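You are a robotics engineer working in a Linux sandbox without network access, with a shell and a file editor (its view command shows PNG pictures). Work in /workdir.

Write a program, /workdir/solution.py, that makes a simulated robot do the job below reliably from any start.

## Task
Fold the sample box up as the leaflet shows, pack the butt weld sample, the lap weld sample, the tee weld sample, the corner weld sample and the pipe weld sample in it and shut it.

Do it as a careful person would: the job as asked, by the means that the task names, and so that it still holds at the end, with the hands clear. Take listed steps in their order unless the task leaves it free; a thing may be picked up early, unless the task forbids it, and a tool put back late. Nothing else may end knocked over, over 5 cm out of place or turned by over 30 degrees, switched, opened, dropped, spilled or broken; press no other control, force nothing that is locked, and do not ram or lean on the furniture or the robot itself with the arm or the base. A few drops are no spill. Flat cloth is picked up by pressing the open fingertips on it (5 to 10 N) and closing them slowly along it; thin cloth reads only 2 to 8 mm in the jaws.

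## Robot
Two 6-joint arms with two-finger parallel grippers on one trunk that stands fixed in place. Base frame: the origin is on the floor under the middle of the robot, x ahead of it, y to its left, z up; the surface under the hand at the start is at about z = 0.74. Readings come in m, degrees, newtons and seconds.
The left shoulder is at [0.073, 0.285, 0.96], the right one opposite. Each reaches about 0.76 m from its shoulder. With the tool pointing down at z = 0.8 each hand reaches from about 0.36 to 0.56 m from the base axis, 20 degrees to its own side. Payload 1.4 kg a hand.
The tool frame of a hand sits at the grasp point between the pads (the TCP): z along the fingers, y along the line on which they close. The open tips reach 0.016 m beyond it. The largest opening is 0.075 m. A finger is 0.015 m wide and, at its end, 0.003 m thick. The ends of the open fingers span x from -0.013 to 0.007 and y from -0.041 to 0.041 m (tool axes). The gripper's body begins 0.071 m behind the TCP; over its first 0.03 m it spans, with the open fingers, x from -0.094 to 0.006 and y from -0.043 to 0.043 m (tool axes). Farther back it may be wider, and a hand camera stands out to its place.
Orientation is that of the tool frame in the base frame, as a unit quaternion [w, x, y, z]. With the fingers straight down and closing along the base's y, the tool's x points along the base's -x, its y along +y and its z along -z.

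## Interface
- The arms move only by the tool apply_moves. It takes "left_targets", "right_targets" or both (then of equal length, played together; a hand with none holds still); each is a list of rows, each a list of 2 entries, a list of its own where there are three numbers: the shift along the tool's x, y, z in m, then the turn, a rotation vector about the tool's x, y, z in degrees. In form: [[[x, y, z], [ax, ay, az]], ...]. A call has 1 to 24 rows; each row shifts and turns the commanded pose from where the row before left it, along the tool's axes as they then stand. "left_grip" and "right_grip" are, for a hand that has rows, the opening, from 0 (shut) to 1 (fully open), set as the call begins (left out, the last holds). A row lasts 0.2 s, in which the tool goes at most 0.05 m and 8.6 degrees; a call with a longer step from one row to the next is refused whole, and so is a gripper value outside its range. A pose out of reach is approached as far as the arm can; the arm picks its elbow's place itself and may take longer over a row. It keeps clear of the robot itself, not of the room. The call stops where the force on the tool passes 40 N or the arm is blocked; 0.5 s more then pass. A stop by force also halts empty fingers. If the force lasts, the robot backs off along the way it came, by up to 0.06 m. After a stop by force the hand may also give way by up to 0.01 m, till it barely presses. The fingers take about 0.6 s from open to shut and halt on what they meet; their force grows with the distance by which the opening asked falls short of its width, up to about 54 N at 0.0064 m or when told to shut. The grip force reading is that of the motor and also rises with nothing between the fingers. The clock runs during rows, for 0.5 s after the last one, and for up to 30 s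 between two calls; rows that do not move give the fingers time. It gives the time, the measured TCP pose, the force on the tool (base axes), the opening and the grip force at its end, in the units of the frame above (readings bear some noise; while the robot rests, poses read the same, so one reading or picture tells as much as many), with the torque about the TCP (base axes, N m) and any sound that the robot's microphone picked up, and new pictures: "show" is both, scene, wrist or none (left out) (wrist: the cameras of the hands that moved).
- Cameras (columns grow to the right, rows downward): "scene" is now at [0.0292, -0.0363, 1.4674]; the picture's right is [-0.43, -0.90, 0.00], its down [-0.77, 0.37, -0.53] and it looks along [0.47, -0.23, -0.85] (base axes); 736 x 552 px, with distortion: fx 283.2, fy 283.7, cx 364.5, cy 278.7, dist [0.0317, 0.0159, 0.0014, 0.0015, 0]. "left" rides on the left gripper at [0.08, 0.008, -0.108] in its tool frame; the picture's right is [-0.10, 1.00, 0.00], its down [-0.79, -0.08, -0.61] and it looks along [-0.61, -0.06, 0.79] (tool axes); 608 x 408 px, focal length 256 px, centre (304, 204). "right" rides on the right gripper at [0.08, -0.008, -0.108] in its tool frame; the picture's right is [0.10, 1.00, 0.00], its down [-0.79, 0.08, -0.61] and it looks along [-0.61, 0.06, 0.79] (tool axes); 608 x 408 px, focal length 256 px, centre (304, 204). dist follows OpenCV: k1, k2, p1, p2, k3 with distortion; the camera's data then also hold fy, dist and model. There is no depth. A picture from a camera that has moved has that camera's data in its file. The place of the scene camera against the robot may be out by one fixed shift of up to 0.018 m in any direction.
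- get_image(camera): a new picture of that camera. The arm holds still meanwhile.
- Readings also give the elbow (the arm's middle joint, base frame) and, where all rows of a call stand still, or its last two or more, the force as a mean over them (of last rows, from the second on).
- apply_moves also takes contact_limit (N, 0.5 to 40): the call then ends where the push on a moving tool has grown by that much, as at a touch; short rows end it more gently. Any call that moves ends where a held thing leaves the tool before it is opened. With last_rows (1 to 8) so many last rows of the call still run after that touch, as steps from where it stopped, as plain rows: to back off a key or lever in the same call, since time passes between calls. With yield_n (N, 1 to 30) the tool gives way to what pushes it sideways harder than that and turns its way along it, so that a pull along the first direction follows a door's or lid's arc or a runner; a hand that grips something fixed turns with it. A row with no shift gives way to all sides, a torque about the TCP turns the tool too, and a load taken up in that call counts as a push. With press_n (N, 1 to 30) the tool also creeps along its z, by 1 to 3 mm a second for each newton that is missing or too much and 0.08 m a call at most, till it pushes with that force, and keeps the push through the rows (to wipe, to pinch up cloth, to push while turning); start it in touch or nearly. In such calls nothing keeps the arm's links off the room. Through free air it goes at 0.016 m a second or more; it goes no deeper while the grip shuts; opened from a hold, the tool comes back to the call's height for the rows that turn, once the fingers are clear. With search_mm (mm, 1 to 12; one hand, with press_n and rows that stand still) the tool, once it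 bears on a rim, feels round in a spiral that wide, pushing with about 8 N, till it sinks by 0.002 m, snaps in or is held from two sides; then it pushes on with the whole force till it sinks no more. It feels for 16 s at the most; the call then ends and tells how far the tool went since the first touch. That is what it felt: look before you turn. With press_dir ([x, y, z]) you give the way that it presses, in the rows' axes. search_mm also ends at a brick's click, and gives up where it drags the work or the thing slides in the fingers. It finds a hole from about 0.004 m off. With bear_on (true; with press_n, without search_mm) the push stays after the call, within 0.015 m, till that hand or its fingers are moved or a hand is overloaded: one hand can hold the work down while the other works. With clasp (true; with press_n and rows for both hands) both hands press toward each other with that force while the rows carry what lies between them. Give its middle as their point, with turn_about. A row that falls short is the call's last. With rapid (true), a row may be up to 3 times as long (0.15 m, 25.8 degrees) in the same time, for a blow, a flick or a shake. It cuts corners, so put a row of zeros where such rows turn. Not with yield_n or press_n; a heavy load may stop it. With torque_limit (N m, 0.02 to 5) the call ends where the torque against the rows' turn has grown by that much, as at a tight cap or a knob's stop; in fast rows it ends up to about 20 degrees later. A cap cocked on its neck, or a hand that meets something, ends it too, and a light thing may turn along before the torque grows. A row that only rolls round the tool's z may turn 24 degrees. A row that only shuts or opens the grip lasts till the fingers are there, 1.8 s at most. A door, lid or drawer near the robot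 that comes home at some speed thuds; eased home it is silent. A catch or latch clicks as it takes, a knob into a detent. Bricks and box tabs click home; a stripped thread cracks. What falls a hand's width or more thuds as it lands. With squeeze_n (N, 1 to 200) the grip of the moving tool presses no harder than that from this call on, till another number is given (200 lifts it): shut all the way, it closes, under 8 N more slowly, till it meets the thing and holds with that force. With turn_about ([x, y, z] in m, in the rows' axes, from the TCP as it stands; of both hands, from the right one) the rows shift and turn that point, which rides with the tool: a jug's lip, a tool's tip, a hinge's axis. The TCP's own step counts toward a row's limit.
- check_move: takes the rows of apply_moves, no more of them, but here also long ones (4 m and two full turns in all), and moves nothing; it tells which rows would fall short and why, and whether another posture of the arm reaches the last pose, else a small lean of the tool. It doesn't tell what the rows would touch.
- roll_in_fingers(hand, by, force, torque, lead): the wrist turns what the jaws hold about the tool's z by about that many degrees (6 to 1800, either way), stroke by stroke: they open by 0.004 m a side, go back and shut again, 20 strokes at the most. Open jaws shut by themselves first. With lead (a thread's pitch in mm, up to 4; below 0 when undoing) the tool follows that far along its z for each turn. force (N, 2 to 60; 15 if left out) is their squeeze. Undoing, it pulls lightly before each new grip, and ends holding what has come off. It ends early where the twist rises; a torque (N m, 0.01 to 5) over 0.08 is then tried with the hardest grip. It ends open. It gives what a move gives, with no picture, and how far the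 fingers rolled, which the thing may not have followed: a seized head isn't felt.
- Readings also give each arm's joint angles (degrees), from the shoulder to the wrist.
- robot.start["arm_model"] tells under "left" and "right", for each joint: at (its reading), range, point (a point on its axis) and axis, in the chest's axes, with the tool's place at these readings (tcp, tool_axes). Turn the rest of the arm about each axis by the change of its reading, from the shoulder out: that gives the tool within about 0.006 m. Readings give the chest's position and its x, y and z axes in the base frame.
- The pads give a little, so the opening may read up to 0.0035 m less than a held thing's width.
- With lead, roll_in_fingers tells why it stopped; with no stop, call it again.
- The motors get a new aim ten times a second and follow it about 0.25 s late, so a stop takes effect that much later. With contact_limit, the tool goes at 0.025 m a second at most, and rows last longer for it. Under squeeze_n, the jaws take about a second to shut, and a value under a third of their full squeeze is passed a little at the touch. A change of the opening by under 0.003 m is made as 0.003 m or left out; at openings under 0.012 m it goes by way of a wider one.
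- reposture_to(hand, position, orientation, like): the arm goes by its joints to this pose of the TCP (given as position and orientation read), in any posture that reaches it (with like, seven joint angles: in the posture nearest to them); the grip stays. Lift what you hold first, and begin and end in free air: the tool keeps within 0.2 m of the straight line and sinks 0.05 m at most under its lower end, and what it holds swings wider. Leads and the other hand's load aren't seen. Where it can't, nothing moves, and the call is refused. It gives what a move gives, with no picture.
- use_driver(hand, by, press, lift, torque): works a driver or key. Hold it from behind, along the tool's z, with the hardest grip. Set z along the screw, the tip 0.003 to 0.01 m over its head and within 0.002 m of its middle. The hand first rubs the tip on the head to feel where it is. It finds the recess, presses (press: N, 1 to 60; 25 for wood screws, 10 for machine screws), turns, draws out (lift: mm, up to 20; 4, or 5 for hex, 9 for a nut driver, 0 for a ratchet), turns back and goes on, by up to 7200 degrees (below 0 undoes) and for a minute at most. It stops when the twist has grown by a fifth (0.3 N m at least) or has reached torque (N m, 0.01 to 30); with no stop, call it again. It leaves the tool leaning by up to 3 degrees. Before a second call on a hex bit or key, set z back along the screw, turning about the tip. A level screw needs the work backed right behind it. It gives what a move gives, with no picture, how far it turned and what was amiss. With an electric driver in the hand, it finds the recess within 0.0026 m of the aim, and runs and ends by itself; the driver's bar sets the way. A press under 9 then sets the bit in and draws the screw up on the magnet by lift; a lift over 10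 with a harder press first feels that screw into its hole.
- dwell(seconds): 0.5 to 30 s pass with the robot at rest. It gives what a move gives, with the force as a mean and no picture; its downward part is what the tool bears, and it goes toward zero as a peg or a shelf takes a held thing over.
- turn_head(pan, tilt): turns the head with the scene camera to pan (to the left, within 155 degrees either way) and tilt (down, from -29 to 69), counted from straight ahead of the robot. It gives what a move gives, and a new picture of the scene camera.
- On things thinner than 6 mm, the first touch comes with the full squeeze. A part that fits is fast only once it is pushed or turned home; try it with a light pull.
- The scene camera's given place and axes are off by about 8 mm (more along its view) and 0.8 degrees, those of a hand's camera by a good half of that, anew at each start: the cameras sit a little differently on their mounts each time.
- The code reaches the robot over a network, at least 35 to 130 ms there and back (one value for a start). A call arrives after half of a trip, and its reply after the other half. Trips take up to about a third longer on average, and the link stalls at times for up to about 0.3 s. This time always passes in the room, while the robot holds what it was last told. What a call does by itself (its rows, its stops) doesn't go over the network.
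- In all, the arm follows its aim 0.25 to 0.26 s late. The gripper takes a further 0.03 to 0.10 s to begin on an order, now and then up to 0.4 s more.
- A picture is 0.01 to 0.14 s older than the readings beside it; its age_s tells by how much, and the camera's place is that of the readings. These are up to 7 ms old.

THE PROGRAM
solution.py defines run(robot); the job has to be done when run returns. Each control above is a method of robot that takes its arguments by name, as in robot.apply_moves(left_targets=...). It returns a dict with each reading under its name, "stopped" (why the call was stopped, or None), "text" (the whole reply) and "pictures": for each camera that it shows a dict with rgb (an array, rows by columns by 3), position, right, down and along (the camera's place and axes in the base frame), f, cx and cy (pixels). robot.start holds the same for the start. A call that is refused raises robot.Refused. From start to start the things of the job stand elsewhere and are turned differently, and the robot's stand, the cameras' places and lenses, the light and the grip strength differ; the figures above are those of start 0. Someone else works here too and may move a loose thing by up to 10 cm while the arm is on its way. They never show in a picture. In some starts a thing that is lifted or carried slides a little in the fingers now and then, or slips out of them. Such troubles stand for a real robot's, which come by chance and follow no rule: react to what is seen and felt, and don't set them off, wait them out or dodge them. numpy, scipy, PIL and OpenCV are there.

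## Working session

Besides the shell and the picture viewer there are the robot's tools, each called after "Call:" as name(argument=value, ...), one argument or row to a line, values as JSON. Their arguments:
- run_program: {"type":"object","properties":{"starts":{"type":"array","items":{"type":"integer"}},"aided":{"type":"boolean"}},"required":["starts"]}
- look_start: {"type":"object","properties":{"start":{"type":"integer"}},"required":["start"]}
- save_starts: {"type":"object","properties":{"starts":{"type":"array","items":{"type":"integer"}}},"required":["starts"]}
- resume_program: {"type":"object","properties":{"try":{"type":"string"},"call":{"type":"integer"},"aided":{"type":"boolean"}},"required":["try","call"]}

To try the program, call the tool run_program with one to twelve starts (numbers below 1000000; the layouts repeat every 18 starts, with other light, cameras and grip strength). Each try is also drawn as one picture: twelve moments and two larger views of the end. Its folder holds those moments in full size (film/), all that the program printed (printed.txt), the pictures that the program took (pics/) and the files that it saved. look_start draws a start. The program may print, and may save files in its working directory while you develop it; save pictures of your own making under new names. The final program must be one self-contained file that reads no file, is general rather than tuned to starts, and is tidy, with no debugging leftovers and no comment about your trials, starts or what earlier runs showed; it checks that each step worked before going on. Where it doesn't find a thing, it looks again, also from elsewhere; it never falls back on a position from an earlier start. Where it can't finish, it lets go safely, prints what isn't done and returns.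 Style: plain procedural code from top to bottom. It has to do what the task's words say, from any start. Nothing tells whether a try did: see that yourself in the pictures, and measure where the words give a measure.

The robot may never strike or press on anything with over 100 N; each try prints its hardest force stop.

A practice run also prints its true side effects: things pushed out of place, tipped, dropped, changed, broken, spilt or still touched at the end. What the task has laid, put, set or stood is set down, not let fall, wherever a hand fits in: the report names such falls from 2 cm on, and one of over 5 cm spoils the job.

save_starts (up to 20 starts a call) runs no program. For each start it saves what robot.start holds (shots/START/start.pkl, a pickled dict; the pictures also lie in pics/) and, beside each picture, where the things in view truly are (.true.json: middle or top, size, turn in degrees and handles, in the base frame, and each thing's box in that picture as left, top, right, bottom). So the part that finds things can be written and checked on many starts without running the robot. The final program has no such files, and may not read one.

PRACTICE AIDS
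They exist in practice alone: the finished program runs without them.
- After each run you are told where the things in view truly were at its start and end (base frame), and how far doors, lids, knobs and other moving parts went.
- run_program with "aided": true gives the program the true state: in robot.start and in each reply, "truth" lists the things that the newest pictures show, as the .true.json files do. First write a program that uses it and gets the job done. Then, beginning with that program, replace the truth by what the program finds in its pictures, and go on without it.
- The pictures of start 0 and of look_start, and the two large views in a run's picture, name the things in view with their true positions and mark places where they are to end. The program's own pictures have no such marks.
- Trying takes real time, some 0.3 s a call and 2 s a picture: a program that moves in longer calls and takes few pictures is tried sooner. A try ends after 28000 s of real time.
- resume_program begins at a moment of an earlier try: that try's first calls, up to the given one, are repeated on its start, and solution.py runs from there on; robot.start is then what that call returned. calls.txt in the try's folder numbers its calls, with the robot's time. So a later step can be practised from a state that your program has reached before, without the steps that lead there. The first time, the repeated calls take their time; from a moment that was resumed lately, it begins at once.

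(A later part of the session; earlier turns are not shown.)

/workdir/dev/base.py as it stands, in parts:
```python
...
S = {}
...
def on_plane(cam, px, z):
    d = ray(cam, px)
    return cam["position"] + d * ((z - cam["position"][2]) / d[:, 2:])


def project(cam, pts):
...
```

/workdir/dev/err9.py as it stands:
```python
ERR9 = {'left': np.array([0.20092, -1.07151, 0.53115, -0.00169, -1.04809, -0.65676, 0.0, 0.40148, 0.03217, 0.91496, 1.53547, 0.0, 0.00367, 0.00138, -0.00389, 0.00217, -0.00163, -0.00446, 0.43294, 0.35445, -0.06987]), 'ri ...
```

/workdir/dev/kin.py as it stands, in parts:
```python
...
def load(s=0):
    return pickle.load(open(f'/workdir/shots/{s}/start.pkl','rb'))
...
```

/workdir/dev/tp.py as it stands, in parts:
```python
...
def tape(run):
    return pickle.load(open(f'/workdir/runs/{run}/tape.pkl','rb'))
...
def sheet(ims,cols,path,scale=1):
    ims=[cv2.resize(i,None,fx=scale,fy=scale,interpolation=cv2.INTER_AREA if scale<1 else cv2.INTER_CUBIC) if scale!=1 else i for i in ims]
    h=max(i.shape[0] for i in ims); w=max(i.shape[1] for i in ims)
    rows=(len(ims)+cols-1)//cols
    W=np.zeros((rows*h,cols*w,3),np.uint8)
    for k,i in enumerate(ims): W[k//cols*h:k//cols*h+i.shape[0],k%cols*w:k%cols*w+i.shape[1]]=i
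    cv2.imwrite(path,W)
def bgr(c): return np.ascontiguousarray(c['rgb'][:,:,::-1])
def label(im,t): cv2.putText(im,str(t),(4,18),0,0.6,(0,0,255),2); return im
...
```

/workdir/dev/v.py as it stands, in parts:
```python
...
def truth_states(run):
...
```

```bash
cd /workdir/dev; cat calib.py t.py e7.py v.py tp.py q.py model.py dry.py rect.py; ls /workdir /workdir/runs | head -80; cat /workdir/shots/9/pics/*scene.true.json 2>/dev/null | head -c 5000 || true; ls /workdir/shots/9 /workdir/shots/9/pics
```

```text
CARD = 0.0026
# Marks on the flat blank, in mm: u runs across it, v from the lid to the front wall. Each is mirrored in u.
FLAT_MARKS = [
    ("crease", [(91.4, -66), (91.4, 66)]), ("crease", [(87, -137), (87, -255)]),
    ("crease", [(0, 74), (86, 74)]), ("crease", [(0, -74), (86, -74)]), ("crease", [(0, -127.1), (84, -127.1)]),
    ("crease", [(0, -265.1), (80, -265.1)]), ("crease", [(98, 70.6), (140, 70.6)]), ("crease", [(98, -70.6), (140, -70.6)]),
    ("slit", [(93, 75), (93, 124)]), ("slit", [(93, -75), (93, -124)]), ("slot", [(35, 66.4), (66, 66.4)]),
    ("edge", [(144.8, 68), (144.8, -68)]), ("edge", [(131.3, -186), (131.3, -242.5), (89, -259)]),
    ("edge", [(82, -269), (70, -309.3), (0, -309.3)]), ("edge", [(131, -129.4), (97, -129.4)]),
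    ("edge", [(90, -135.5), (104, -142), (118, -158)]), ("edge", [(97, 129.4), (131, 129.4)]),
    ("edge", [(0, 183), (30, 183)]), ("edge", [(36, 185.2), (65, 185.2)])]


def frame_of(place):
    """Origin and axes of the box's frame from its x, y and yaw."""
    return np.array([place[0], place[1], TABLE]), rot(UP, place[2])


def flat_marks(step=0.006):
    points, normals, kinds = [], [], []
    for kind, line in FLAT_MARKS:
        line = np.array(line) / 1000
        for a, b in zip(line, line[1:]):
            n, along = max(1, round(np.linalg.norm(b - a) / step)), unit(b - a)
            for s in (np.arange(n) + 0.5) / n:
                for mirror in ([1, 1, 1], [-1, 1, 1]):
                    points.append(np.r_[a + (b - a) * s, CARD] * mirror)
                    normals.append(np.array([-along[1], along[0], 0]) * mirror)
                    kinds.append(kind)
    return np.array(points), np.array(normals), np.array(kinds)


def prepare(picture):
    """The picture's log brightness, and a mask of what is neither card nor wood."""
    if "log" not in picture:
        rgb = picture["rgb"].astype(np.float32)
        warmth = cv2.GaussianBlur((rgb[..., 0] - rgb[..., 2]) / (rgb.sum(2) + 1), (0, 0), 1)
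        cold = (warmth < 0.5 * np.percentile(warmth, 70)).astype(np.uint8)
        picture["log"] = np.log(rgb.mean(2) + 8)
        picture["hidden"] = cv2.dilate(cv2.morphologyEx(cold, cv2.MORPH_OPEN, np.ones((9, 9))), np.ones((5, 5)))
    return picture


def match_flat(cam, place, reach):
    """Seek each mark across its line, up to reach (mm) away. Gives points, pixels, pixel normals and weights."""
    origin, B = frame_of(place)
    points, normals, kinds = flat_marks()
    P, N = origin + points @ B.T, normals @ B.T
    T = np.cross(UP, N)
    across = np.arange(-2 * round(1.3 * reach + 8), 2 * round(1.3 * reach + 8) + 1) / 2
    grid = P[:, None, None] + N[:, None, None] * across[:, None, None] / 1000 + T[:, None, None] * np.linspace(-0.003, 0.003, 5)[:, None]
    rows_cols = project(cam, grid).T[::-1].reshape(2, *grid.shape[:3])
    profile = map_coordinates(cam["log"], rows_cols, order=1, mode="nearest").mean(2)
    hidden = map_coordinates(cam["hidden"], rows_cols, order=0, cval=1).max(2).astype(float)
    hidden = gaussian_filter1d(hidden, 4, axis=1) > 0.05

    def valley(sigma):
        return gaussian_filter1d(profile, 2 * sigma, axis=1, order=2) * 4 * sigma ** 2

    faint = valley(3.5 if reach > 4 else 2.2)
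    faces_camera = ((cam["position"] - P) * N).sum(1) > 0.02
    drop = -gaussian_filter1d(profile, 1.5, axis=1, order=1) * 50 * faces_camera[:, None]
    response = np.select([(kinds == k)[:, None] for k in ("crease", "slit", "slot")],
                         [np.tanh(faint / 0.025), 2 * np.tanh(valley(1) / 0.1), 2 * np.tanh(valley(2) / 0.12)], 1.5 * np.tanh(drop / 2))
    response[hidden] = 0
    best = (response * np.exp(-0.5 * (across / reach) ** 2) * (abs(across) < 1.3 * reach)).argmax(1).clip(1, len(across) - 2)
    before, peak, after = (response[np.arange(len(best)), best + k] for k in (-1, 0, 1))
    shift = across[best] + 0.5 * np.clip(0.5 * (before - after) / np.minimum(before - 2 * peak + after, -1e-6), -2, 2)
    good = (peak > 0.25) & ~hidden[:, len(across) // 2]
    found = P[good] + N[good] * shift[good, None] / 1000
    pixels = project(cam, found)
    tangent = project(cam, found + 0.002 * T[good]) - pixels
    return points[good], pixels, tangent[:, ::-1] * [1, -1] / np.linalg.norm(tangent, axis=1)[:, None], peak[good]


def misses(cam, place, match):
    origin, B = frame_of(place)
    return ((project(cam, origin + match[0] @ B.T) - match[1]) * match[2]).sum(1)


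def softened(cam, place, match, scale):
    miss = misses(cam, place, match) / scale
    return np.sqrt(match[3]) * np.sign(miss) * np.sqrt(np.log1p(miss ** 2))


def nudged(cam, x):
    """The camera shifted by x[:3] (m) and turned by x[3:] (deg) about a point 0.15 m ahead of it."""
    R, ahead = cv2.Rodrigues(np.radians(x[3:]))[0], 0.15 * np.asarray(cam["along"])
    return dict(cam, position=cam["position"] + x[:3] + ahead - R @ ahead, **{k: R @ cam[k] for k in ("right", "down", "along")})


def align_flat(cam, place, spread, reaches, start=np.zeros(6)):
    """Move the camera till the blank's marks fit its picture. Gives the fit's strength, its share of good marks and the match."""
    x, spread = start, np.repeat(spread, 3)
    for reach in reaches:
        match = match_flat(nudged(cam, x), place, reach)
        x = least_squares(lambda y: np.r_[softened(nudged(cam, y), place, match, max(1, reach / 4)), y / spread],
                          x, x_scale=spread, ftol=1e-4).x
    close = abs(misses(nudged(cam, x), place, match)) < 1
    return match[3][close].sum(), close.sum() / max(len(close), 1), match


def fingertip_pixels(hand, replies):
    """Where the tips show, from the median of pictures taken at one opening."""
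    light = np.median([np.exp(r["pictures"][hand]["log"]) for r in replies], axis=0).astype(np.float32)
    cam = camera_on(hand, replies[0]["pictures"][hand], np.zeros(3), np.eye(3), np.zeros(21))
    width = np.mean([r[hand + "_width"] for r in replies])
    tips = np.array([[0.005, side * (width / 2 + 0.0015), 0.016] for side in (-1, 1)])
    pixels = []
    for x, y in project(cam, tips).round().astype(int):
        patch = cv2.resize(light[y - 20:y + 30, x - 20:x + 20], None, fx=4, fy=4, interpolation=cv2.INTER_CUBIC)
        patch = cv2.GaussianBlur(patch, (0, 0), 2)
        labels = cv2.connectedComponents((patch < (np.median(patch[:20]) + np.percentile(patch[-30:], 15)) / 2).astype(np.uint8))[1]
        finger = labels == np.bincount(labels[-1][labels[-1] > 0], minlength=2).argmax()
        top = np.argmax(finger.sum(1) >= 8)
        pixels.append([x - 20.4 + np.nonzero(finger[top + 4:top + 16])[1].mean() / 4, y - 20.5 + top / 4])
    return tips, np.array(pixels)


def fit_arm(hand, views, tips, place, free):
    """Fit the arm's errors, and the blank's place as far as free allows, to the matched views."""
    spread = np.r_[ARM_SPREAD, free]

    def residuals(x):
        errors, moved = x[:21], place + x[21:]
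        parts = [0.25 * softened(hand_camera(hand, r, errors), moved, match, 1) for r, match in views]
        cam = camera_on(hand, views[0][0]["pictures"][hand], np.zeros(3), np.eye(3), errors)
        parts += [(project(cam, points) - pixels).ravel() / 0.5 for points, pixels in tips]
        return np.concatenate(parts + [x / spread])

    x = least_squares(residuals, np.r_[S["errors"][hand], 0, 0, 0], x_scale=spread, ftol=1e-5).x
    S["errors"][hand] = x[:21]
    return place + x[21:]
import sys,time,pickle
from tp import *
exec(open('calib.py').read())
import rect
for run in ('024_start9','024_start15'):
    o,B=rect.frame_of(run); place=np.array([o[0],o[1],np.degrees(np.arctan2(B[1,0],B[0,0]))])
    S['errors']={h:np.zeros(21) for h in HANDS}
    for hand in HANDS:
        t0=time.time()
        views=[]
        for i,k,c,r in shots(run,(hand,)):
            prepare(c); cam=hand_camera(hand,r)
            if not views:
                res=[align_flat(cam,place,[0.02,4],(22,14,9,6,4,2.5,2.5),np.array([a,b,0,0,0,0])) for a,b in ((0,0),(.015,.015),(-.015,.015),(.015,-.015),(-.015,-.015))]
                print([ (int(a),round(b,2)) for a,b,_ in res])
                st,sh,m=max(res,key=lambda t:t[0])
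            else: st,sh,m=align_flat(cam,place,[0.008,2],(10,6,4,2.5,2.5))
            print(int(st),round(sh,2),end='; ')
            views.append((r,m)); fit_arm(hand,views,[],place,[1e-5,1e-5,1e-3])
        tips=[fingertip_pixels(hand,[v[0] for v in views])]
        for rep in range(2):
            fit_arm(hand,views,tips,place,[1e-5,1e-5,1e-3])
            views=[(r,match_flat(hand_camera(hand,r),place,2.5)) for r,_ in views]
        e=S['errors'][hand]
        print('\n',run,hand,round(time.time()-t0),'dq',np.round(e[:6],1),'sag',np.round(e[6:12],2),'t',np.round(e[12:18]*1000,1),np.round(e[18:],2))
        print('  miss',[round(float(np.median(abs(misses(hand_camera(hand,r),place,m)))),2) for r,m in views])
    pickle.dump(S['errors'],open(f'err_{run}.pkl','wb'))
def run(robot):
    begin(robot)
    S['frame']=true_frame()
    robot.turn_head(pan=0,tilt=65)
    PL=(np.array([0.25,0.42,0.95]),DOWN); PR=(np.array([0.25,-0.42,0.95]),DOWN)
    go(left=PL,right=PR,show='scene')
    D=[0,0,-1]
    L=[([0,0.13,0.10],D,[-1,0,0]),([0.0,0.0,0.10],D,[-1,0,0]),([-0.03,-0.08,0.10],[0,-.3,-1],[-1,0,0]),([0.11,0.0,0.05],D,[0,1,0]),([0.11,0.0,0.05],[0.6,0,-1],[0,1,0]),
       ([-0.065,0.0,0.05],D,[0,1,0]),([-0.08,0.0,0.05],[-0.5,-0.4,-1],[0,1,0]),([0.0,0.05,0.05],[0,-0.6,-1],[0,1,0]),([0.0,0.05,0.05],[0,-0.6,-1],[-1,0,0]),([0.05,0.1,0.05],D,[-1,-0.6,0]),([0.05,0.0,0.05],[0.6,0,-1],[-1,0,0]),([0,0.13,0.10],D,[-1,0,0])]
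    for a in L: go(left=at(*a),show='wrist',rest=4)
    go(left=PL)
    L=[([0,-0.25,0.10],D,[-1,0,0]),([0.0,-0.15,0.10],D,[-1,0,0]),([-0.02,-0.05,0.10],[0,.3,-1],[-1,0,0]),([0.08,-0.2,0.05],D,[0,-1,0]),([0.1,-0.2,0.05],[0.6,0,-1],[0,-1,0]),
       ([-0.06,-0.2,0.05],D,[0,-1,0]),([-0.06,-0.2,0.05],[-0.3,0.4,-1],[0,-1,0]),([0.0,-0.1,0.05],[0,0.6,-1],[0,-1,0]),([0.0,-0.05,0.05],[0,0.6,-1],[-1,0,0]),([0.02,-0.22,0.05],D,[-1,0.2,0]),([0.05,-0.2,0.05],[0.6,0,-1],[-1,0,0]),([0,-0.25,0.10],D,[-1,0,0])]
    for a in L: go(right=at(*a),show='wrist',rest=4)
    go(right=PR,show='scene')
from tp import *
for f in ('motion.py','box.py','see.py','err9.py','aid.py'): exec(open(f).read())
def truth_states(run):
    st,calls=tape(run); ang={}; out={}
    fr=None
    for i,(n,r) in enumerate(calls):
        if isinstance(r,dict) and r.get('pictures'):
            S['last']=r; T=things()
            ang.update({n:t['now'] for n,t in T.items() if n in PANELS and 'now' in t})
            if 'sample box' in T: fr=true_frame(); tilt=T['sample box']['tilt']
            out[i+1]=(r,fr,dict(ang),'sample box' in T and tilt<2,set(T))
    return out
COL={0:(0,0,255),1:(255,0,255),2:(255,0,0),3:(0,255,0),4:(255,255,0)}
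def draw(cam,frame,angles,k=1.5,tag=''):
    im=cv2.resize(bgr(cam),None,fx=k,fy=k,interpolation=cv2.INTER_CUBIC)
    im[cv2.resize(cam['hidden'],im.shape[1::-1])>0.5]//=2
    sc=scan_marks(cam,frame,angles,0.002)
    for p,l,c in zip(sc['pixels'],sc['look'],sc['clear']):
        if c: cv2.circle(im,tuple(np.int32(((p+0.5)*k-0.5)*16)),20,COL[l],-1,cv2.LINE_AA,4)
    return label(im,tag)
def camera(r,k):
    c=prepare(r['pictures'][k])
    return c if k=='scene' else hand_camera(k,r)
import pickle,json,glob,sys
from base import *
def tape(run):
    return pickle.load(open(f'/workdir/runs/{run}/tape.pkl','rb'))
def shots(run,names=('left','right')):
    st,calls=tape(run); out=[]
    for i,(n,r) in enumerate(calls):
        if isinstance(r,dict):
            for k,c in (r.get('pictures') or {}).items():
                if k in names: out.append((i+1,k,c,r))
    return out
def sheet(ims,cols,path,scale=1):
    ims=[cv2.resize(i,None,fx=scale,fy=scale,interpolation=cv2.INTER_AREA if scale<1 else cv2.INTER_CUBIC) if scale!=1 else i for i in ims]
    h=max(i.shape[0] for i in ims); w=max(i.shape[1] for i in ims)
    rows=(len(ims)+cols-1)//cols
    W=np.zeros((rows*h,cols*w,3),np.uint8)
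    for k,i in enumerate(ims): W[k//cols*h:k//cols*h+i.shape[0],k%cols*w:k%cols*w+i.shape[1]]=i
    cv2.imwrite(path,W)
def bgr(c): return np.ascontiguousarray(c['rgb'][:,:,::-1])
def label(im,t): cv2.putText(im,str(t),(4,18),0,0.6,(0,0,255),2); return im
if __name__=='__main__':
    run=sys.argv[1]; sel=sys.argv[2:]
    sh=shots(run,('left','right','scene'))
    ims=[label(bgr(c),f'{i}{k[0]}') for i,k,c,r in sh if f'{i}{k[0]}' in sel]
    if not ims: print(' '.join(f'{i}{k[0]}' for i,k,c,r in sh))
    else: sheet(ims,2 if len(ims)<=4 else 3,'/workdir/v/a.png',1 if len(ims)<=4 else 0.75)
from base import *
import model
exec(open('motion.py').read()); exec(open('box.py').read()); exec(open('fold.py').read())
def place(x,y,yaw=0): S['frame']=(np.array([x,y,0.74]),rot(UP,yaw))
def info(hand,pose,w=0.075):
    c=model.hand_cloud(hand,pose[0],pose[1],w)
    return round(margin(hand,pose[0],pose[1])), round(model.body_gap(c)*1000)
def box_points(angles,skip=()):
    out={}
    for n in PANELS:
        if n in skip: continue
        P=outline(n,angles); c=P.mean(0); pts=[]
        for a,b in zip(P,np.roll(P,-1,0)):
            for s in np.linspace(0,1,int(np.linalg.norm(b-a)/0.006)+2):
                for f in (1,0.8,0.6,0.4,0.2): pts.append(c+(a+(b-a)*s-c)*f)
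        out[n]=S['frame'][0]+np.array(pts)@S['frame'][1].T
    return out
def near(hand,pose,w,angles,skip=(),lim=0.02):
    c=model.hand_cloud(hand,pose[0],pose[1],w); res={}
    for n,P in box_points(angles,skip).items():
        D=model.cdist(c[:,:3],P)-c[:,3:]
        if D.min()<lim: res[n]=round(D.min()*1000)
    t=(c[:,2]-c[:,3]).min()-0.74
    return (*info(hand,pose,w),res)
from base import *
def arm_points(hand,p,R):
    q=joints_for(hand,p,R)
    a,sh,el,pi_,yaw,roll=np.radians(q)
    b=np.array([0.06,0.3 if hand=='left' else -0.3,0.96]); e=np.array([np.cos(a),np.sin(a),0])
    s=b+0.02*e; E=s+0.264*(np.sin(sh)*e+np.cos(sh)*UP)
    W=p-0.1663*R[:,2]-0.044*R[:,0]
    pit=pi_+sh+el-np.pi/2
    d=np.cos(pit)*e-np.sin(pit)*UP; n=np.sin(pit)*e+np.cos(pit)*UP
    return s,E,W-0.074*d,W,d,n

from scipy.spatial.distance import cdist
def _finger(sign,w):
    pts=[]
    for z,x0,t in [(0.016,-0.009,0.003),(0.006,-0.019,0.005),(-0.004,-0.029,0.0075),(-0.014,-0.039,0.010),(-0.024,-0.048,0.013),(-0.034,-0.058,0.016),(-0.044,-0.07,0.02),(-0.055,-0.092,0.026),(-0.071,-0.092,0.026)]:
        for x in np.linspace(x0,0.005,max(2,int((0.005-x0)/0.01)+1)):
            for y in (0,t): pts.append([x,sign*(w/2+y),z,0])
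    return pts
def hand_cloud(hand,p,R,w=0.075):
    pts=_finger(1,w)+_finger(-1,w)
    for z in (-0.075,-0.095):
        for x in np.linspace(-0.094,0.006,9):
            for y in np.linspace(-0.047,0.047,9): pts.append([x,y,z,0])
    for z in np.arange(-0.11,-0.2,-0.02): pts.append([-0.044,0,z,0.03])
    s=0.008 if hand=='left' else -0.008
    pts.append([0.08,s,-0.108,0.022])
    for x in np.arange(-0.01,0.07,0.012): pts.append([x,s*(x+0.044)/0.124,-0.108,0.006])
    pts=np.array(pts); pts[:,:3]=p+pts[:,:3]@R.T
    sh,E,P,W,d,n=arm_points(hand,p,R)
    ex=[np.r_[W+n*t,r] for t,r in ((0.0,0.032),(0.03,0.036),(0.055,0.042))]+[np.r_[P,0.04],np.r_[(P+W)/2+0.03*n,0.035]]
    ex+=[np.r_[P+(E-P)*t,0.04] for t in np.linspace(0.1,1,8)]
    return np.vstack([pts,ex])
def gap(a,b):
    D=cdist(a[:,:3],b[:,:3])-a[:,3:]-b[:,3]
    return D.min(),np.unravel_index(D.argmin(),D.shape)
def body_gap(c):
    dx=c[:,0]-0.15; dz=c[:,2]-0.86
    return (np.where((dx>0)&(dz>0),np.hypot(dx,dz),np.maximum(dx,dz))-c[:,3]).min()
import sys,pickle,json,importlib.util,numpy as np
import model,os; os.environ["DRY"]="1"
spec=importlib.util.spec_from_file_location('sol','/workdir/solution.py'); m=importlib.util.module_from_spec(spec); spec.loader.exec_module(m)
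s=int(sys.argv[1])
W={'left':0.075,'right':0.075}
class R:
    Refused=ValueError
    start=pickle.load(open(f'/workdir/shots/{s}/start.pkl','rb'))
    start['truth']=json.load(open(f'/workdir/shots/{s}/pics/000_scene.true.json'))['things']
    n=0
    def __getattr__(self,n):
        def f(**k):
            self.n+=1
            for h in W:
                if h+'_grip' in k: W[h]=0.075*k[h+'_grip']
                p,Rm=m.S['cmd'][h]; x,y,z,w=m.Rot.from_matrix(Rm).as_quat()
                self.start[h+'_position']=list(p); self.start[h+'_orientation']=[w,x,y,z]
            if all(m.margin(h,*m.S['cmd'][h])>-50 for h in W):
                c={h:model.hand_cloud(h,*m.S['cmd'][h],W[h]) for h in W}
                g,kk=model.gap(c['left'],c['right']); b=[model.body_gap(c[h]) for h in W]
                if g<0.02 or min(b)<0.018: print('call',self.n,'arm gap',round(g,3),kk,'body',np.round(b,3))
            return self.start
        return f
m.state=lambda *a,**k: None
m.run(R())
from tp import *
def frame_of(run):
    st,calls=tape(run)
    T={t['name']:t for t in st['truth']}
    b=T['sample box']; d=np.array(T['sample box lid flap']['pivot'][:2])-b['centre'][:2]; y=np.degrees(np.arctan2(d[1],d[0]))+90
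    return np.array([*b['centre'][:2],0.7426]),rot(UP,y)
def rect(cam,fr,u0=-0.16,u1=0.16,v0=-0.33,v1=0.21,res=0.0005):
    U,V=np.meshgrid(np.arange(u1,u0,-res),np.arange(v1,v0,-res),indexing='ij')
    P=fr[0]+np.c_[U.ravel(),V.ravel(),np.zeros(U.size)]@fr[1].T
    uv=project(cam,P).reshape(*U.shape,2).astype(np.float32)
    return cv2.remap(bgr(cam),uv[...,0],uv[...,1],cv2.INTER_CUBIC)
if __name__=='__main__':
    run='024_start9'; fr=frame_of(run)
    ims=[]
    for i,k,c,r in shots(run):
        if i in (6,8,9,19,21,22):
            im=rect(c,fr,res=0.0007)
            im=np.clip((im.astype(float)-np.median(im[im.sum(2)>200],axis=0))*2.5+150,0,255).astype(np.uint8)
            ims.append(label(im,i))
    sheet(ims,2,'/workdir/v/a.png')
/workdir:
dev
pics
runs
shots
solution.py
start0
v

/workdir/runs:
002_start0
003_start13
004_start5
005_start10
006_start1
007_start2
008_start1
009_start1
010_start0
010_start10
011_start1
012_start7
013_start7
014_start7
015_start7
016_start7
017_start9
018_start9
019_start9
020_start9
021_start9
022_start9
023_start9
024_start15
024_start9
025_start9
026_start9
027_start9
028_start9
029_start9
030_start9
031_start9
032_start9
033_start9
034_start9
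035_start9
036_start9
037_start9
038_start9
039_start9
040_start9
041_start9
042_start9
043_start9
044_start9
045_start9
046_start9
047_start9
048_start9
{"time_s": 0.0, "things": [{"name": "sample box", "centre": [0.332, 0.153, 0.741], "size": [0.183, 0.148, 0.003], "yaw": 178.0, "tilt": 0, "foot_top_z": [0.74, 0.743], "box": [231, 278, 298, 361]}, {"name": "butt weld sample", "centre": [0.486, -0.196, 0.754], "size": [0.028, 0.05, 0.016], "yaw": 4.0, "tilt": 14, "foot_top_z": [0.74, 0.768], "box": [373, 224, 394, 242]}, {"name": "sample box inside", "top": [0.331, 0.151, 0.743], "size": [0.156, 0.111], "yaw": 178.0}, {"name": "lap weld sample", "centre": [0.457, -0.309, 0.758], "size": [0.036, 0.048, 0.016], "yaw": 74.0, "tilt": 0, "foot_top_z": [0.75, 0.766], "box": [420, 224, 435, 240]}, {"name": "tee weld sample", "centre": [0.312, -0.214, 0.752], "size": [0.05, 0.036, 0.024], "yaw": -38.0, "tilt": 0, "foot_top_z": [0.74, 0.764], "box": [400, 276, 420, 300]}, {"name": "corner weld sample", "centre": [0.583, -0.265, 0.762], "size": [0.05, 0.028, 0.024], "yaw": -3.0, "tilt": 0, "foot_top_z": [0.75, 0.774], "box": [390, 190, 405, 209]}, {"name": "pipe weld sample", "centre": [0.293, -0.288, 0.752], "size": [0.034, 0.034, 0.024], "yaw": 67.0, "tilt": 0, "foot_top_z": [0.74, 0.764], "box": [434, 278, 450, 295]}, {"name": "sample box lid flap", "centre": [0.319, -0.134, 0.741], "handles": [[0.318, -0.149, 0.741]], "moves": "turns", "axis": [-1.0, 0.04, 0.0], "pivot": [0.32, -0.112, 0.741], "now": 0.0, "shut_open": [90.0, 0.0], "box": [364, 267, 395, 326]}, {"name": "sample box right back ear", "centre": [0.209, 0.058, 0.741], "handles": [[0.213, 0.035, 0.741]], "moves": "turns", "axis": [-1.0, 0.04, 0.0], "pivot": [0.21, 0.087, 0.741], "now": 0.0, "shut_open": [90.0, 0.0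], "box": [298, 343, 326, 366]}, {"name": "sample box back wall", "centre": [0.327, 0.052, 0.741], "moves": "turns", "axis": [-1.0, 0.04, 0.0], "pivot": [0.328, 0.079, 0.741], "now": -0.0, "shut_open": [90.0, 0.0], "box": [290, 274, 322, 347]}, {"name": "sample box right lid wing", "centre": [0.216, -0.042, 0.741], "handles": [[0.198, -0.054, 0.741]], "moves": "turns", "axis": [0.04, 1.0, 0.0], "pivot": [0.236, -0.04, 0.741], "now": 0.0, "shut_open": [90.0, 0.0], "box": [324, 328, 376, 354]}, {"name": "sample box right side", "centre": [0.214, 0.158, 0.741], "moves": "turns", "axis": [0.04, 1.0, 0.0], "pivot": [0.24, 0.157, 0.741], "now": -0.0, "shut_open": [90.0, 0.0], "box": [234, 347, 299, 384]}, {"name": "sample box lid", "centre": [0.323, -0.043, 0.741], "moves": "turns", "axis": [-1.0, 0.04, 0.0], "pivot": [0.326, 0.026, 0.741], "now": 0.0, "shut_open": [90.0, 0.0], "box": [311, 265, 379, 340]}, {"name": "sample box left back ear", "centre": [0.445, 0.048, 0.741], "handles": [[0.434, 0.025, 0.741]], "moves": "turns", "axis": [-1.0, 0.04, 0.0], "pivot": [0.447, 0.077, 0.741], "now": 0.0, "shut_open": [90.0, 0.0], "box": [287, 259, 312, 277]}, {"name": "sample box left lid wing", "centre": [0.43, -0.051, 0.741], "handles": [[0.446, -0.065, 0.741]], "moves": "turns", "axis": [-0.04, -1.0, 0.0], "pivot": [0.41, -0.047, 0.741], "now": 0.0, "shut_open": [90.0, 0.0], "box": [313, 253, 361, 275]}, {"name": "sample box right front ear", "centre": [0.218, 0.258, 0.741], "handles": [[0.223, 0.28, 0.741]], "moves": "turns", "axis": [1.0, -0.04, 0.0], "pivot": [0.216, 0.228, 0.741], "now": -0.0, "shut_open": [90.0, 0.0], "box": [205, 362, 234, 389]}]}/workdir/shots/9:
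pics
start.pkl

/workdir/shots/9/pics:
000_left.json
000_left.png
000_left.true.json
000_right.json
000_right.png
000_right.true.json
000_scene.json
000_scene.png
000_scene.true.json
```

View /workdir/start0/pics/000_scene.png

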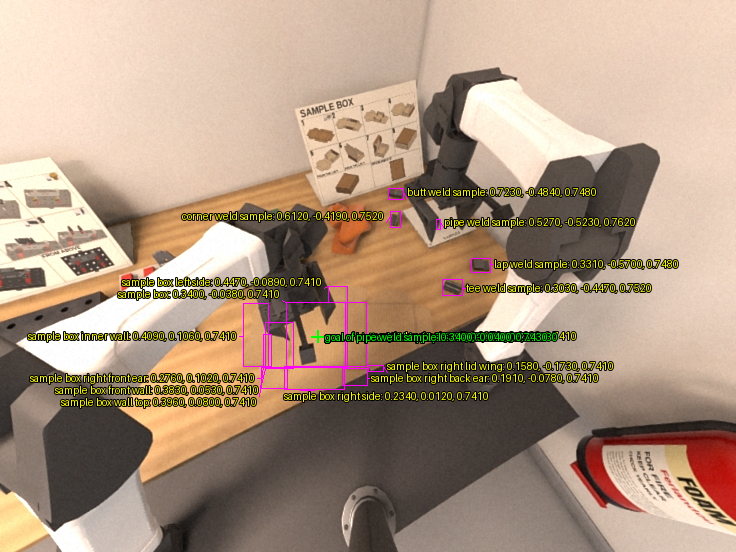

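```bash
cd /workdir/dev; python3 tp.py 024_start9 2s 29s 16r 17r; python3 tp.py 024_start9; ls /workdir/runs/048_start9
```

```text
1s 2s 3l 4l 5l 6l 7l 8l 9l 10l 11l 12l 13l 14l 16r 17r 18r 19r 20r 21r 22r 23r 24r 25r 26r 27r 28s
calls.txt
film
film.png
log.pkl
pics
printed.txt
solution.py
tape.pkl
```

View /workdir/v/a.png

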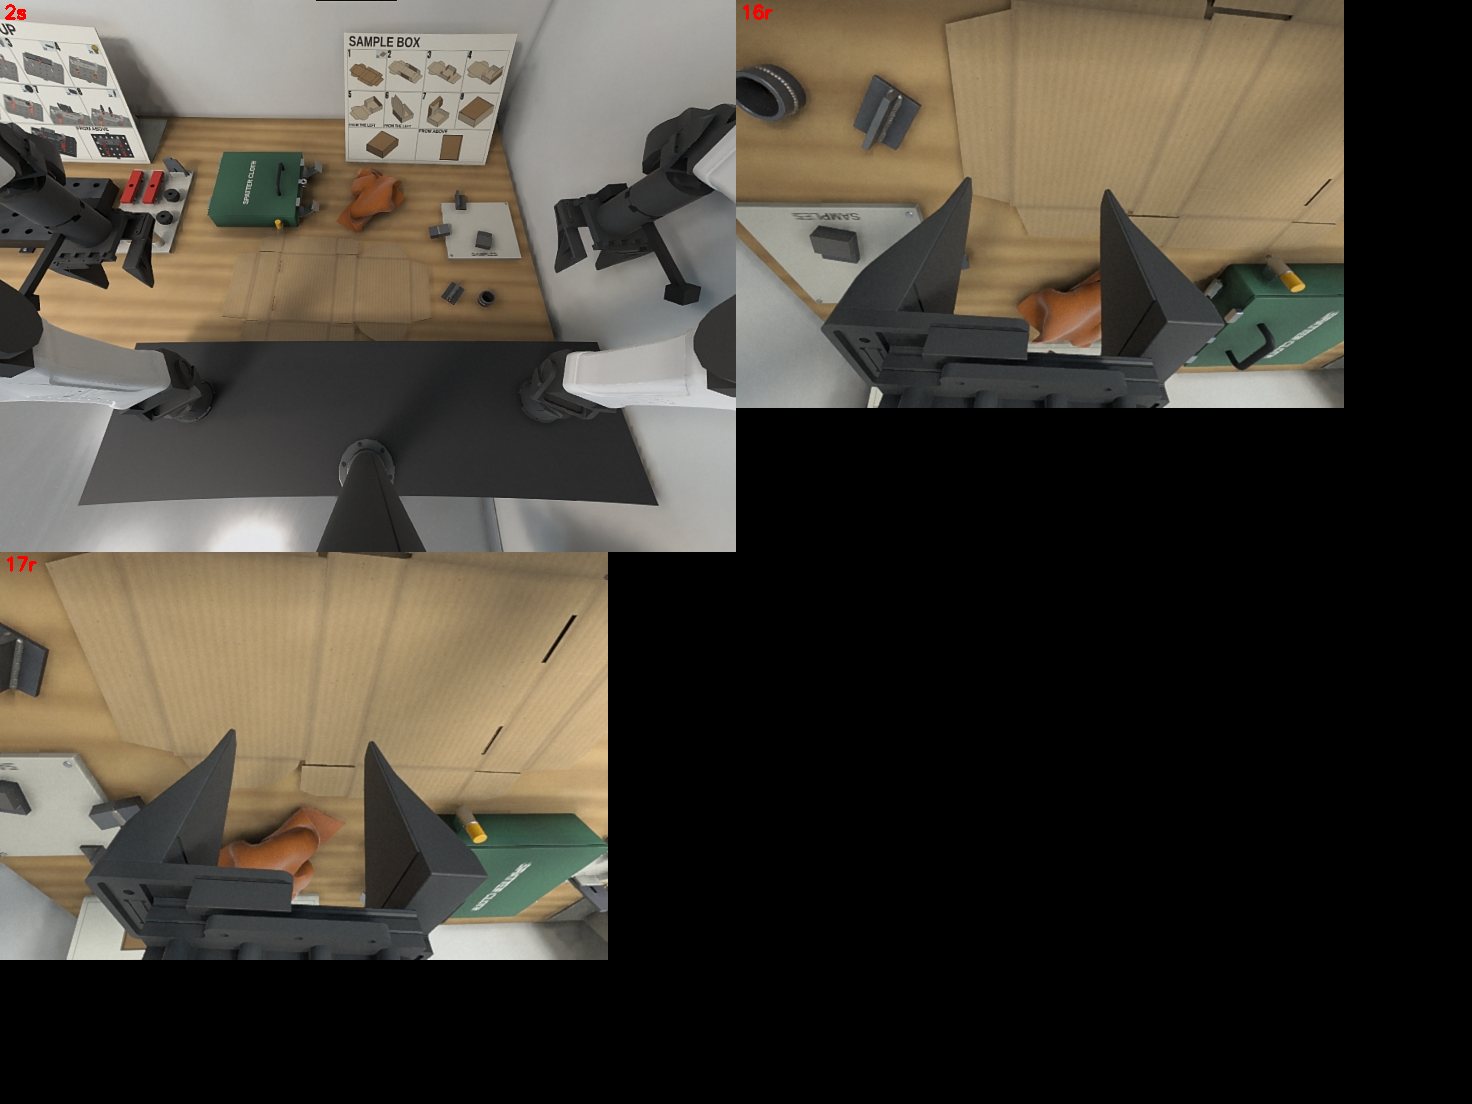

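```bash
cd /workdir/dev; cat > u1.py <<'EOF'
from v import *
import json
def start(s):
    st=pickle.load(open(f'/workdir/shots/{s}/start.pkl','rb')); T=json.load(open(f'/workdir/shots/{s}/pics/000_scene.true.json'))['things']
    return st,T
if __name__=='__main__':
    ims=[]
    for s in (0,3,5,8,12,17):
        st,T=start(s); c=st['pictures']['scene']; rgb=cv2.GaussianBlur(c['rgb'].astype(np.float32),(0,0),0.8)+4
        L=np.log(rgb)
        a=L[...,0]-L[...,2]; b=L[...,1]-0.5*(L[...,0]+L[...,2])
        t=[t for t in T if t['name']=='sample box'][0]; px=project(c,[t['centre']])[0].astype(int)
        sl=np.s_[px[1]-90:px[1]+70,px[0]-80:px[0]+150]
        row=[bgr(c)[sl]]
        for m,k in ((a,500),(b,1500)):
            m=m[sl]; med=np.median(m[a[sl]>0.35]); row.append(cv2.cvtColor(np.clip((m-med)*k+128,0,255).astype(np.uint8),cv2.COLOR_GRAY2BGR))
        ims.append(label(np.hstack(row),s))
    sheet(ims,2,'/workdir/v/a.png',1.1)
    for s in range(18):
        st,T=start(s); print(s,np.round(st['right_position'],2),' '.join(f"{t['name'][:4]}({t['centre'][0]:.2f},{t['centre'][1]:.2f},d{np.hypot(t['centre'][0]-.06,t['centre'][1]+.3):.2f},y{t['yaw']:.0f},t{t['tilt']})" for t in T if t['name'].endswith('weld sample')))
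    c=tape('024_start9')[1][1][1]['pictures']['scene']; print(on_plane(c,[[495,500],[503,550]],0), on_plane(c,[[505,150],[555,338]],0.74))
EOF
python3 u1.py
```

```text
0 [ 0.32 -0.36  1.02] butt(0.72,-0.48,d0.69,y-42,t0) lap (0.33,-0.57,d0.38,y-30,t0) tee (0.30,-0.45,d0.28,y-143,t0) corn(0.61,-0.42,d0.56,y144,t0) pipe(0.53,-0.52,d0.52,y-166,t0)
1 [ 0.33 -0.21  0.95] butt(0.60,-0.32,d0.54,y-21,t16) lap (0.34,-0.25,d0.29,y13,t0) tee (0.57,-0.23,d0.51,y55,t0) corn(0.27,-0.31,d0.21,y3,t0) pipe(0.48,-0.15,d0.44,y86,t0)
2 [ 0.27 -0.4   0.97] butt(0.43,-0.42,d0.39,y55,t12) lap (0.66,-0.43,d0.61,y142,t11) tee (0.75,-0.47,d0.71,y72,t0) corn(0.44,-0.55,d0.45,y-133,t17) pipe(0.39,-0.35,d0.33,y-157,t0)
3 [ 0.32 -0.23  0.95] butt(0.52,-0.15,d0.48,y117,t0) lap (0.40,-0.38,d0.35,y46,t16) tee (0.64,-0.30,d0.58,y101,t0) corn(0.60,-0.38,d0.54,y-27,t15) pipe(0.44,-0.12,d0.42,y-7,t0)
4 [ 0.27 -0.29  1.02] butt(0.45,-0.24,d0.39,y-166,t0) lap (0.62,-0.31,d0.56,y130,t0) tee (0.29,-0.43,d0.26,y11,t0) corn(0.34,-0.35,d0.29,y139,t0) pipe(0.60,-0.49,d0.57,y-57,t21)
5 [ 0.32 -0.23  0.99] butt(0.64,-0.23,d0.58,y99,t0) lap (0.55,-0.16,d0.51,y-141,t0) tee (0.33,-0.23,d0.28,y53,t0) corn(0.39,-0.38,d0.34,y-164,t15) pipe(0.68,-0.31,d0.62,y179,t0)
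6 [ 0.32 -0.22  0.99] butt(0.41,-0.19,d0.36,y49,t12) lap (0.41,-0.36,d0.35,y-121,t0) tee (0.52,-0.23,d0.46,y60,t0) corn(0.63,-0.18,d0.58,y131,t0) pipe(0.66,-0.33,d0.60,y-47,t0)
7 [ 0.31 -0.25  1.  ] butt(0.34,-0.37,d0.29,y-83,t0) lap (0.51,-0.35,d0.45,y0,t0) tee (0.55,-0.15,d0.51,y-82,t0) corn(0.47,-0.18,d0.43,y-24,t0) pipe(0.69,-0.21,d0.63,y-168,t0)
8 [ 0.37 -0.3   0.95] butt(0.45,-0.38,d0.40,y-58,t0) lap (0.66,-0.41,d0.61,y-59,t0) tee (0.45,-0.25,d0.39,y132,t0) corn(0.64,-0.24,d0.58,y157,t0) pipe(0.54,-0.44,d0.50,y-16,t0)
9 [ 0.37 -0.29  0.95] butt(0.49,-0.20,d0.44,y4,t14) lap (0.46,-0.31,d0.40,y74,t0) tee (0.31,-0.21,d0.27,y-38,t0) corn(0.58,-0.27,d0.52,y-3,t0) pipe(0.29,-0.29,d0.23,y67,t0)
10 [ 0.29 -0.38  0.95] butt(0.62,-0.31,d0.56,y-95,t0) lap (0.49,-0.29,d0.44,y45,t0) tee (0.46,-0.43,d0.42,y9,t0) corn(0.56,-0.42,d0.52,y59,t0) pipe(0.44,-0.49,d0.43,y63,t21)
11 [ 0.37 -0.25  0.95] butt(0.41,-0.18,d0.37,y-80,t0) lap (0.28,-0.18,d0.25,y-91,t5) tee (0.33,-0.30,d0.27,y-5,t0) corn(0.65,-0.23,d0.59,y99,t0) pipe(0.66,-0.32,d0.60,y169,t0)
12 [ 0.31 -0.24  1.  ] butt(0.46,-0.15,d0.42,y76,t0) lap (0.62,-0.25,d0.56,y47,t0) tee (0.53,-0.31,d0.47,y-101,t0) corn(0.34,-0.20,d0.30,y-65,t4) pipe(0.49,-0.41,d0.45,y102,t26)
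13 [ 0.35 -0.32  0.95] butt(0.47,-0.17,d0.43,y29,t0) lap (0.32,-0.25,d0.27,y-47,t4) tee (0.39,-0.35,d0.33,y1,t14) corn(0.51,-0.43,d0.47,y93,t0) pipe(0.61,-0.31,d0.55,y141,t0)
14 [ 0.32 -0.23  0.95] butt(0.29,-0.29,d0.23,y49,t0) lap (0.29,-0.19,d0.25,y-138,t0) tee (0.67,-0.29,d0.61,y92,t0) corn(0.36,-0.19,d0.32,y-119,t4) pipe(0.53,-0.29,d0.47,y-123,t0)
15 [ 0.32 -0.23  1.  ] butt(0.31,-0.40,d0.27,y-82,t0) lap (0.49,-0.37,d0.44,y118,t0) tee (0.60,-0.19,d0.55,y176,t0) corn(0.48,-0.18,d0.44,y84,t0) pipe(0.36,-0.23,d0.31,y157,t0)
16 [ 0.31 -0.3   0.95] butt(0.50,-0.14,d0.47,y129,t0) lap (0.27,-0.22,d0.23,y156,t4) tee (0.56,-0.36,d0.51,y-113,t0) corn(0.39,-0.31,d0.33,y-40,t14) pipe(0.35,-0.18,d0.31,y122,t0)
17 [ 0.33 -0.26  1.  ] butt(0.45,-0.41,d0.41,y49,t18) lap (0.46,-0.20,d0.41,y-128,t16) tee (0.73,-0.30,d0.67,y-158,t0) corn(0.33,-0.21,d0.29,y18,t0) pipe(0.63,-0.20,d0.58,y93,t0)
[[-0.2163 -0.4945  0.    ]
 [-0.3561 -0.4925  0.    ]] [[ 0.8029 -0.4345  0.74  ]
 [ 0.213  -0.4374  0.74  ]]
```

View /workdir/v/a.png

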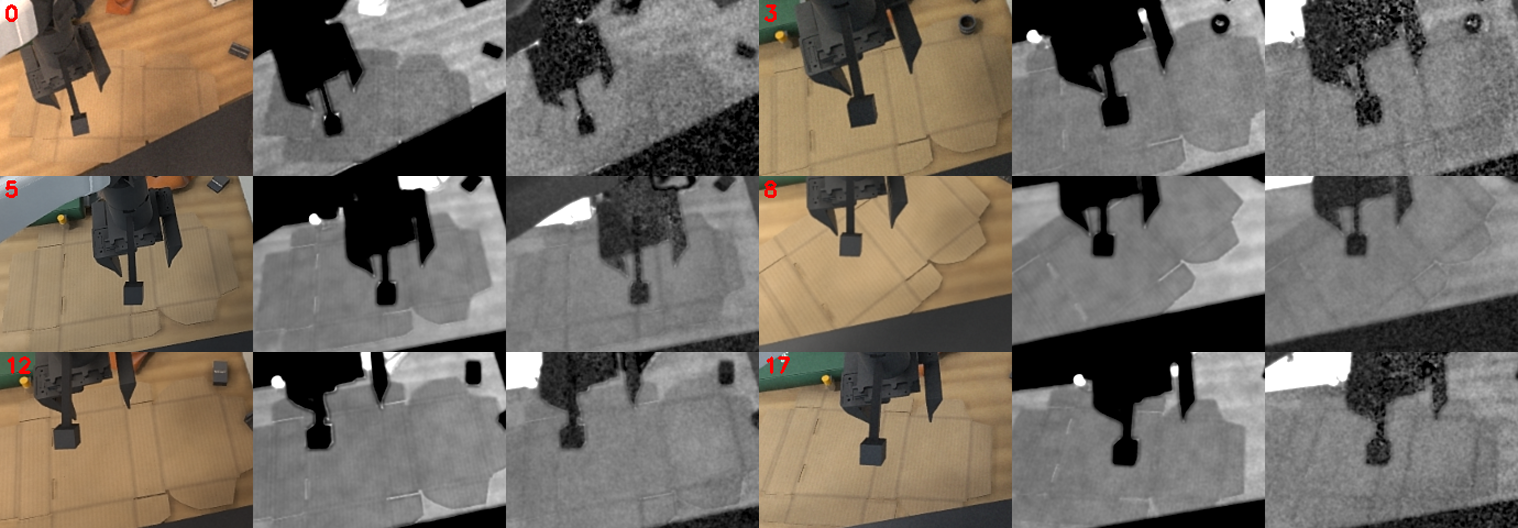

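```bash
cd /workdir/dev; cat > u2.py <<'EOF'
from v import *
S['errors']=ERR9
TS=truth_states('048_start9'); ims=[]
for i,k in ((57,'scene'),(112,'scene'),(199,'scene'),(221,'scene'),(57,'left'),(112,'left'),(164,'left'),(198,'right')):
    c=TS[i][0]['pictures'][k]; L=np.log(cv2.GaussianBlur(c['rgb'].astype(np.float32),(0,0),0.8)+4); a=L[...,0]-L[...,2]
    sl=np.s_[190:360,200:460] if k=='scene' else np.s_[0:340,44:564]
    med=np.median(a[sl][a[sl]>0.35]); g=cv2.cvtColor(np.clip((a[sl]-med)*400+128,0,255).astype(np.uint8),cv2.COLOR_GRAY2BGR)
    ims.append(label(cv2.resize(np.hstack([bgr(c)[sl],g]),(728,238),interpolation=cv2.INTER_CUBIC),i))
sheet(ims,2,'/workdir/v/a.png')
EOF
python3 u2.py
```

```text
(no output)
```

View /workdir/v/a.png

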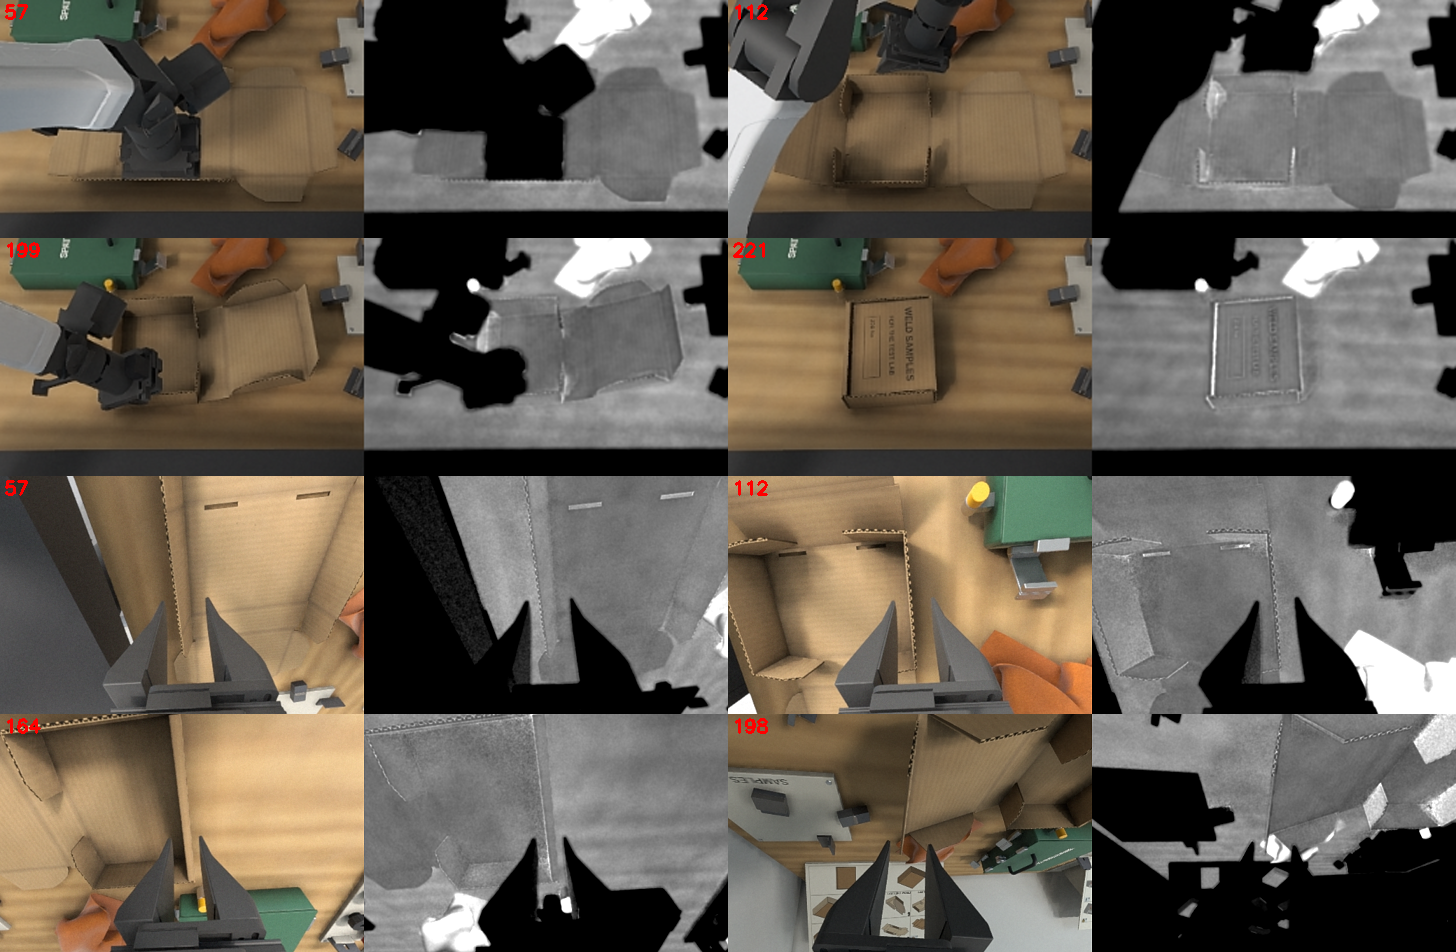

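```bash
cd /workdir/dev; grep -h '!!' ../runs/*/printed.txt | cut -c1-220 | sed 's/[0-9.]\+/N/g' | sort | uniq -c | sort -rn | head; cat > u3.py <<'EOF'
from u1 import *
st,calls=tape('048_start9')
for i,(n,r) in enumerate(calls):
    if isinstance(r,dict) and (r['stopped'] or 'heard' in r['text']): print(i+1,r['stopped'],[l for l in r['text'].split('\n') if 'heard' in l], r.get('heard'))
print([k for k in calls[20][1]]); print(calls[20][1]['text'][-500:])
for s in range(18):
    st,T=start(s); o=[]
    for k,c in st['pictures'].items():
        L=np.log(cv2.GaussianBlur(c['rgb'].astype(np.float32),(0,0),1)+4); a=L[...,0]-L[...,2]
        o.append(f"{k[0]} neutral {np.median(a[a<0.35]):.2f} warm {np.round(np.percentile(a[(a>0.4)&(a<1.2)],[20,50,80]),2)}")
    if s%2==0: print(s,*o)
EOF
python3 u3.py
```

```text
     37 !! out of reach right [N N N] [N N N N N N]
     16 !! None ["left hand out of reach, approached as far as the arm can: row N (row N: the arm would meet the robot's body; short by N m and N degrees)"]
     11 !! None ['left hand out of reach, approached as far as the arm can: row N (row N: joint N at its end (N is at the shoulder); short by N m and N degrees)']
      6 !! out of reach right [N N N] [N N N  N N N]
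      4 !! out of reach right [N N N] [N N N N  N N]
      4 !! out of reach right [N  N N] [N N N N N N]
      4 !! out of reach left [N N N] [-N -N N  N -N N]
      4 !! None ["right hand out of reach, approached as far as the arm can: row N (row N: the arm would meet the robot's body; short by N m and N degrees)"]
      3 !! stopped in row N (left hand): the held thing left the tool; the commanded pose is now the measured one []
      3 !! stopped in row N (left hand): the force on the tool passed its limit at N N (the readings are from after the stop); the commanded pose is now the measured one []
161 None ['heard: click, click'] click, click
['stopped', 'text', 'time_s', 'left_position', 'left_orientation', 'left_wrist_force', 'left_mean force', 'left_torque', 'left_width', 'left_finger_force', 'left_joint angles', 'left_elbow', 'right_position', 'right_orientation', 'right_wrist_force', 'right_mean force', 'right_torque', 'right_width', 'right_finger_force', 'right_joint angles', 'right_elbow', "left joints allow a turn about the tool's z of", 'chest position', 'chest axes', 'head pan, tilt', 'truth', 'pictures']
58]
right_orientation: [-0.03, -0.012, 0.999, -0.007]
right_wrist_force: [0.6, -0.3, 0.5]
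right_mean force: [0.8, 0.13, -0.18]
right_torque: [0.02, 0.02, -0.04]
right_width: 0.0751
right_finger_force: 0.0
right_joint angles: [-6.1, -1.1, 0.0, 111.9, 72.5, 91.2, -7.4]
right_elbow: [0.0751, -0.3019, 1.224]
left joints allow a turn about the tool's z of: [50.0, -190.0]
chest position: [-0.0001, -0.0, 0.9601]
chest axes: [[1.0, 0.0, 0.0], [0.0, 1.0, 0.0], [0.0, 0.0, 1.0]]
head pan, tilt: [0.0, 64.9]
0 s neutral 0.21 warm [0.62 0.7  0.77] r neutral 0.14 warm [0.57 0.63 0.68] l neutral 0.14 warm [0.56 0.59 0.66]
2 s neutral 0.07 warm [0.49 0.54 0.62] r neutral 0.03 warm [0.44 0.51 0.54] l neutral 0.02 warm [0.41 0.45 0.53]
4 s neutral -0.01 warm [0.45 0.5  0.56] r neutral 0.09 warm [0.49 0.56 0.61] l neutral 0.08 warm [0.48 0.51 0.6 ]
6 s neutral 0.10 warm [0.54 0.58 0.66] r neutral 0.04 warm [0.42 0.5  0.54] l neutral 0.00 warm [0.41 0.45 0.54]
8 s neutral 0.02 warm [0.46 0.51 0.59] r neutral -0.01 warm [0.45 0.47 0.49] l neutral 0.07 warm [0.46 0.49 0.6 ]
10 s neutral 0.08 warm [0.51 0.55 0.62] r neutral 0.06 warm [0.45 0.49 0.55] l neutral 0.05 warm [0.43 0.46 0.52]
12 s neutral 0.11 warm [0.54 0.58 0.67] r neutral 0.06 warm [0.44 0.47 0.56] l neutral 0.05 warm [0.45 0.47 0.57]
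14 s neutral -0.01 warm [0.43 0.46 0.55] r neutral 0.10 warm [0.48 0.54 0.61] l neutral 0.04 warm [0.42 0.48 0.56]
16 s neutral 0.04 warm [0.47 0.51 0.59] r neutral 0.10 warm [0.48 0.52 0.59] l neutral 0.04 warm [0.43 0.46 0.55]
```

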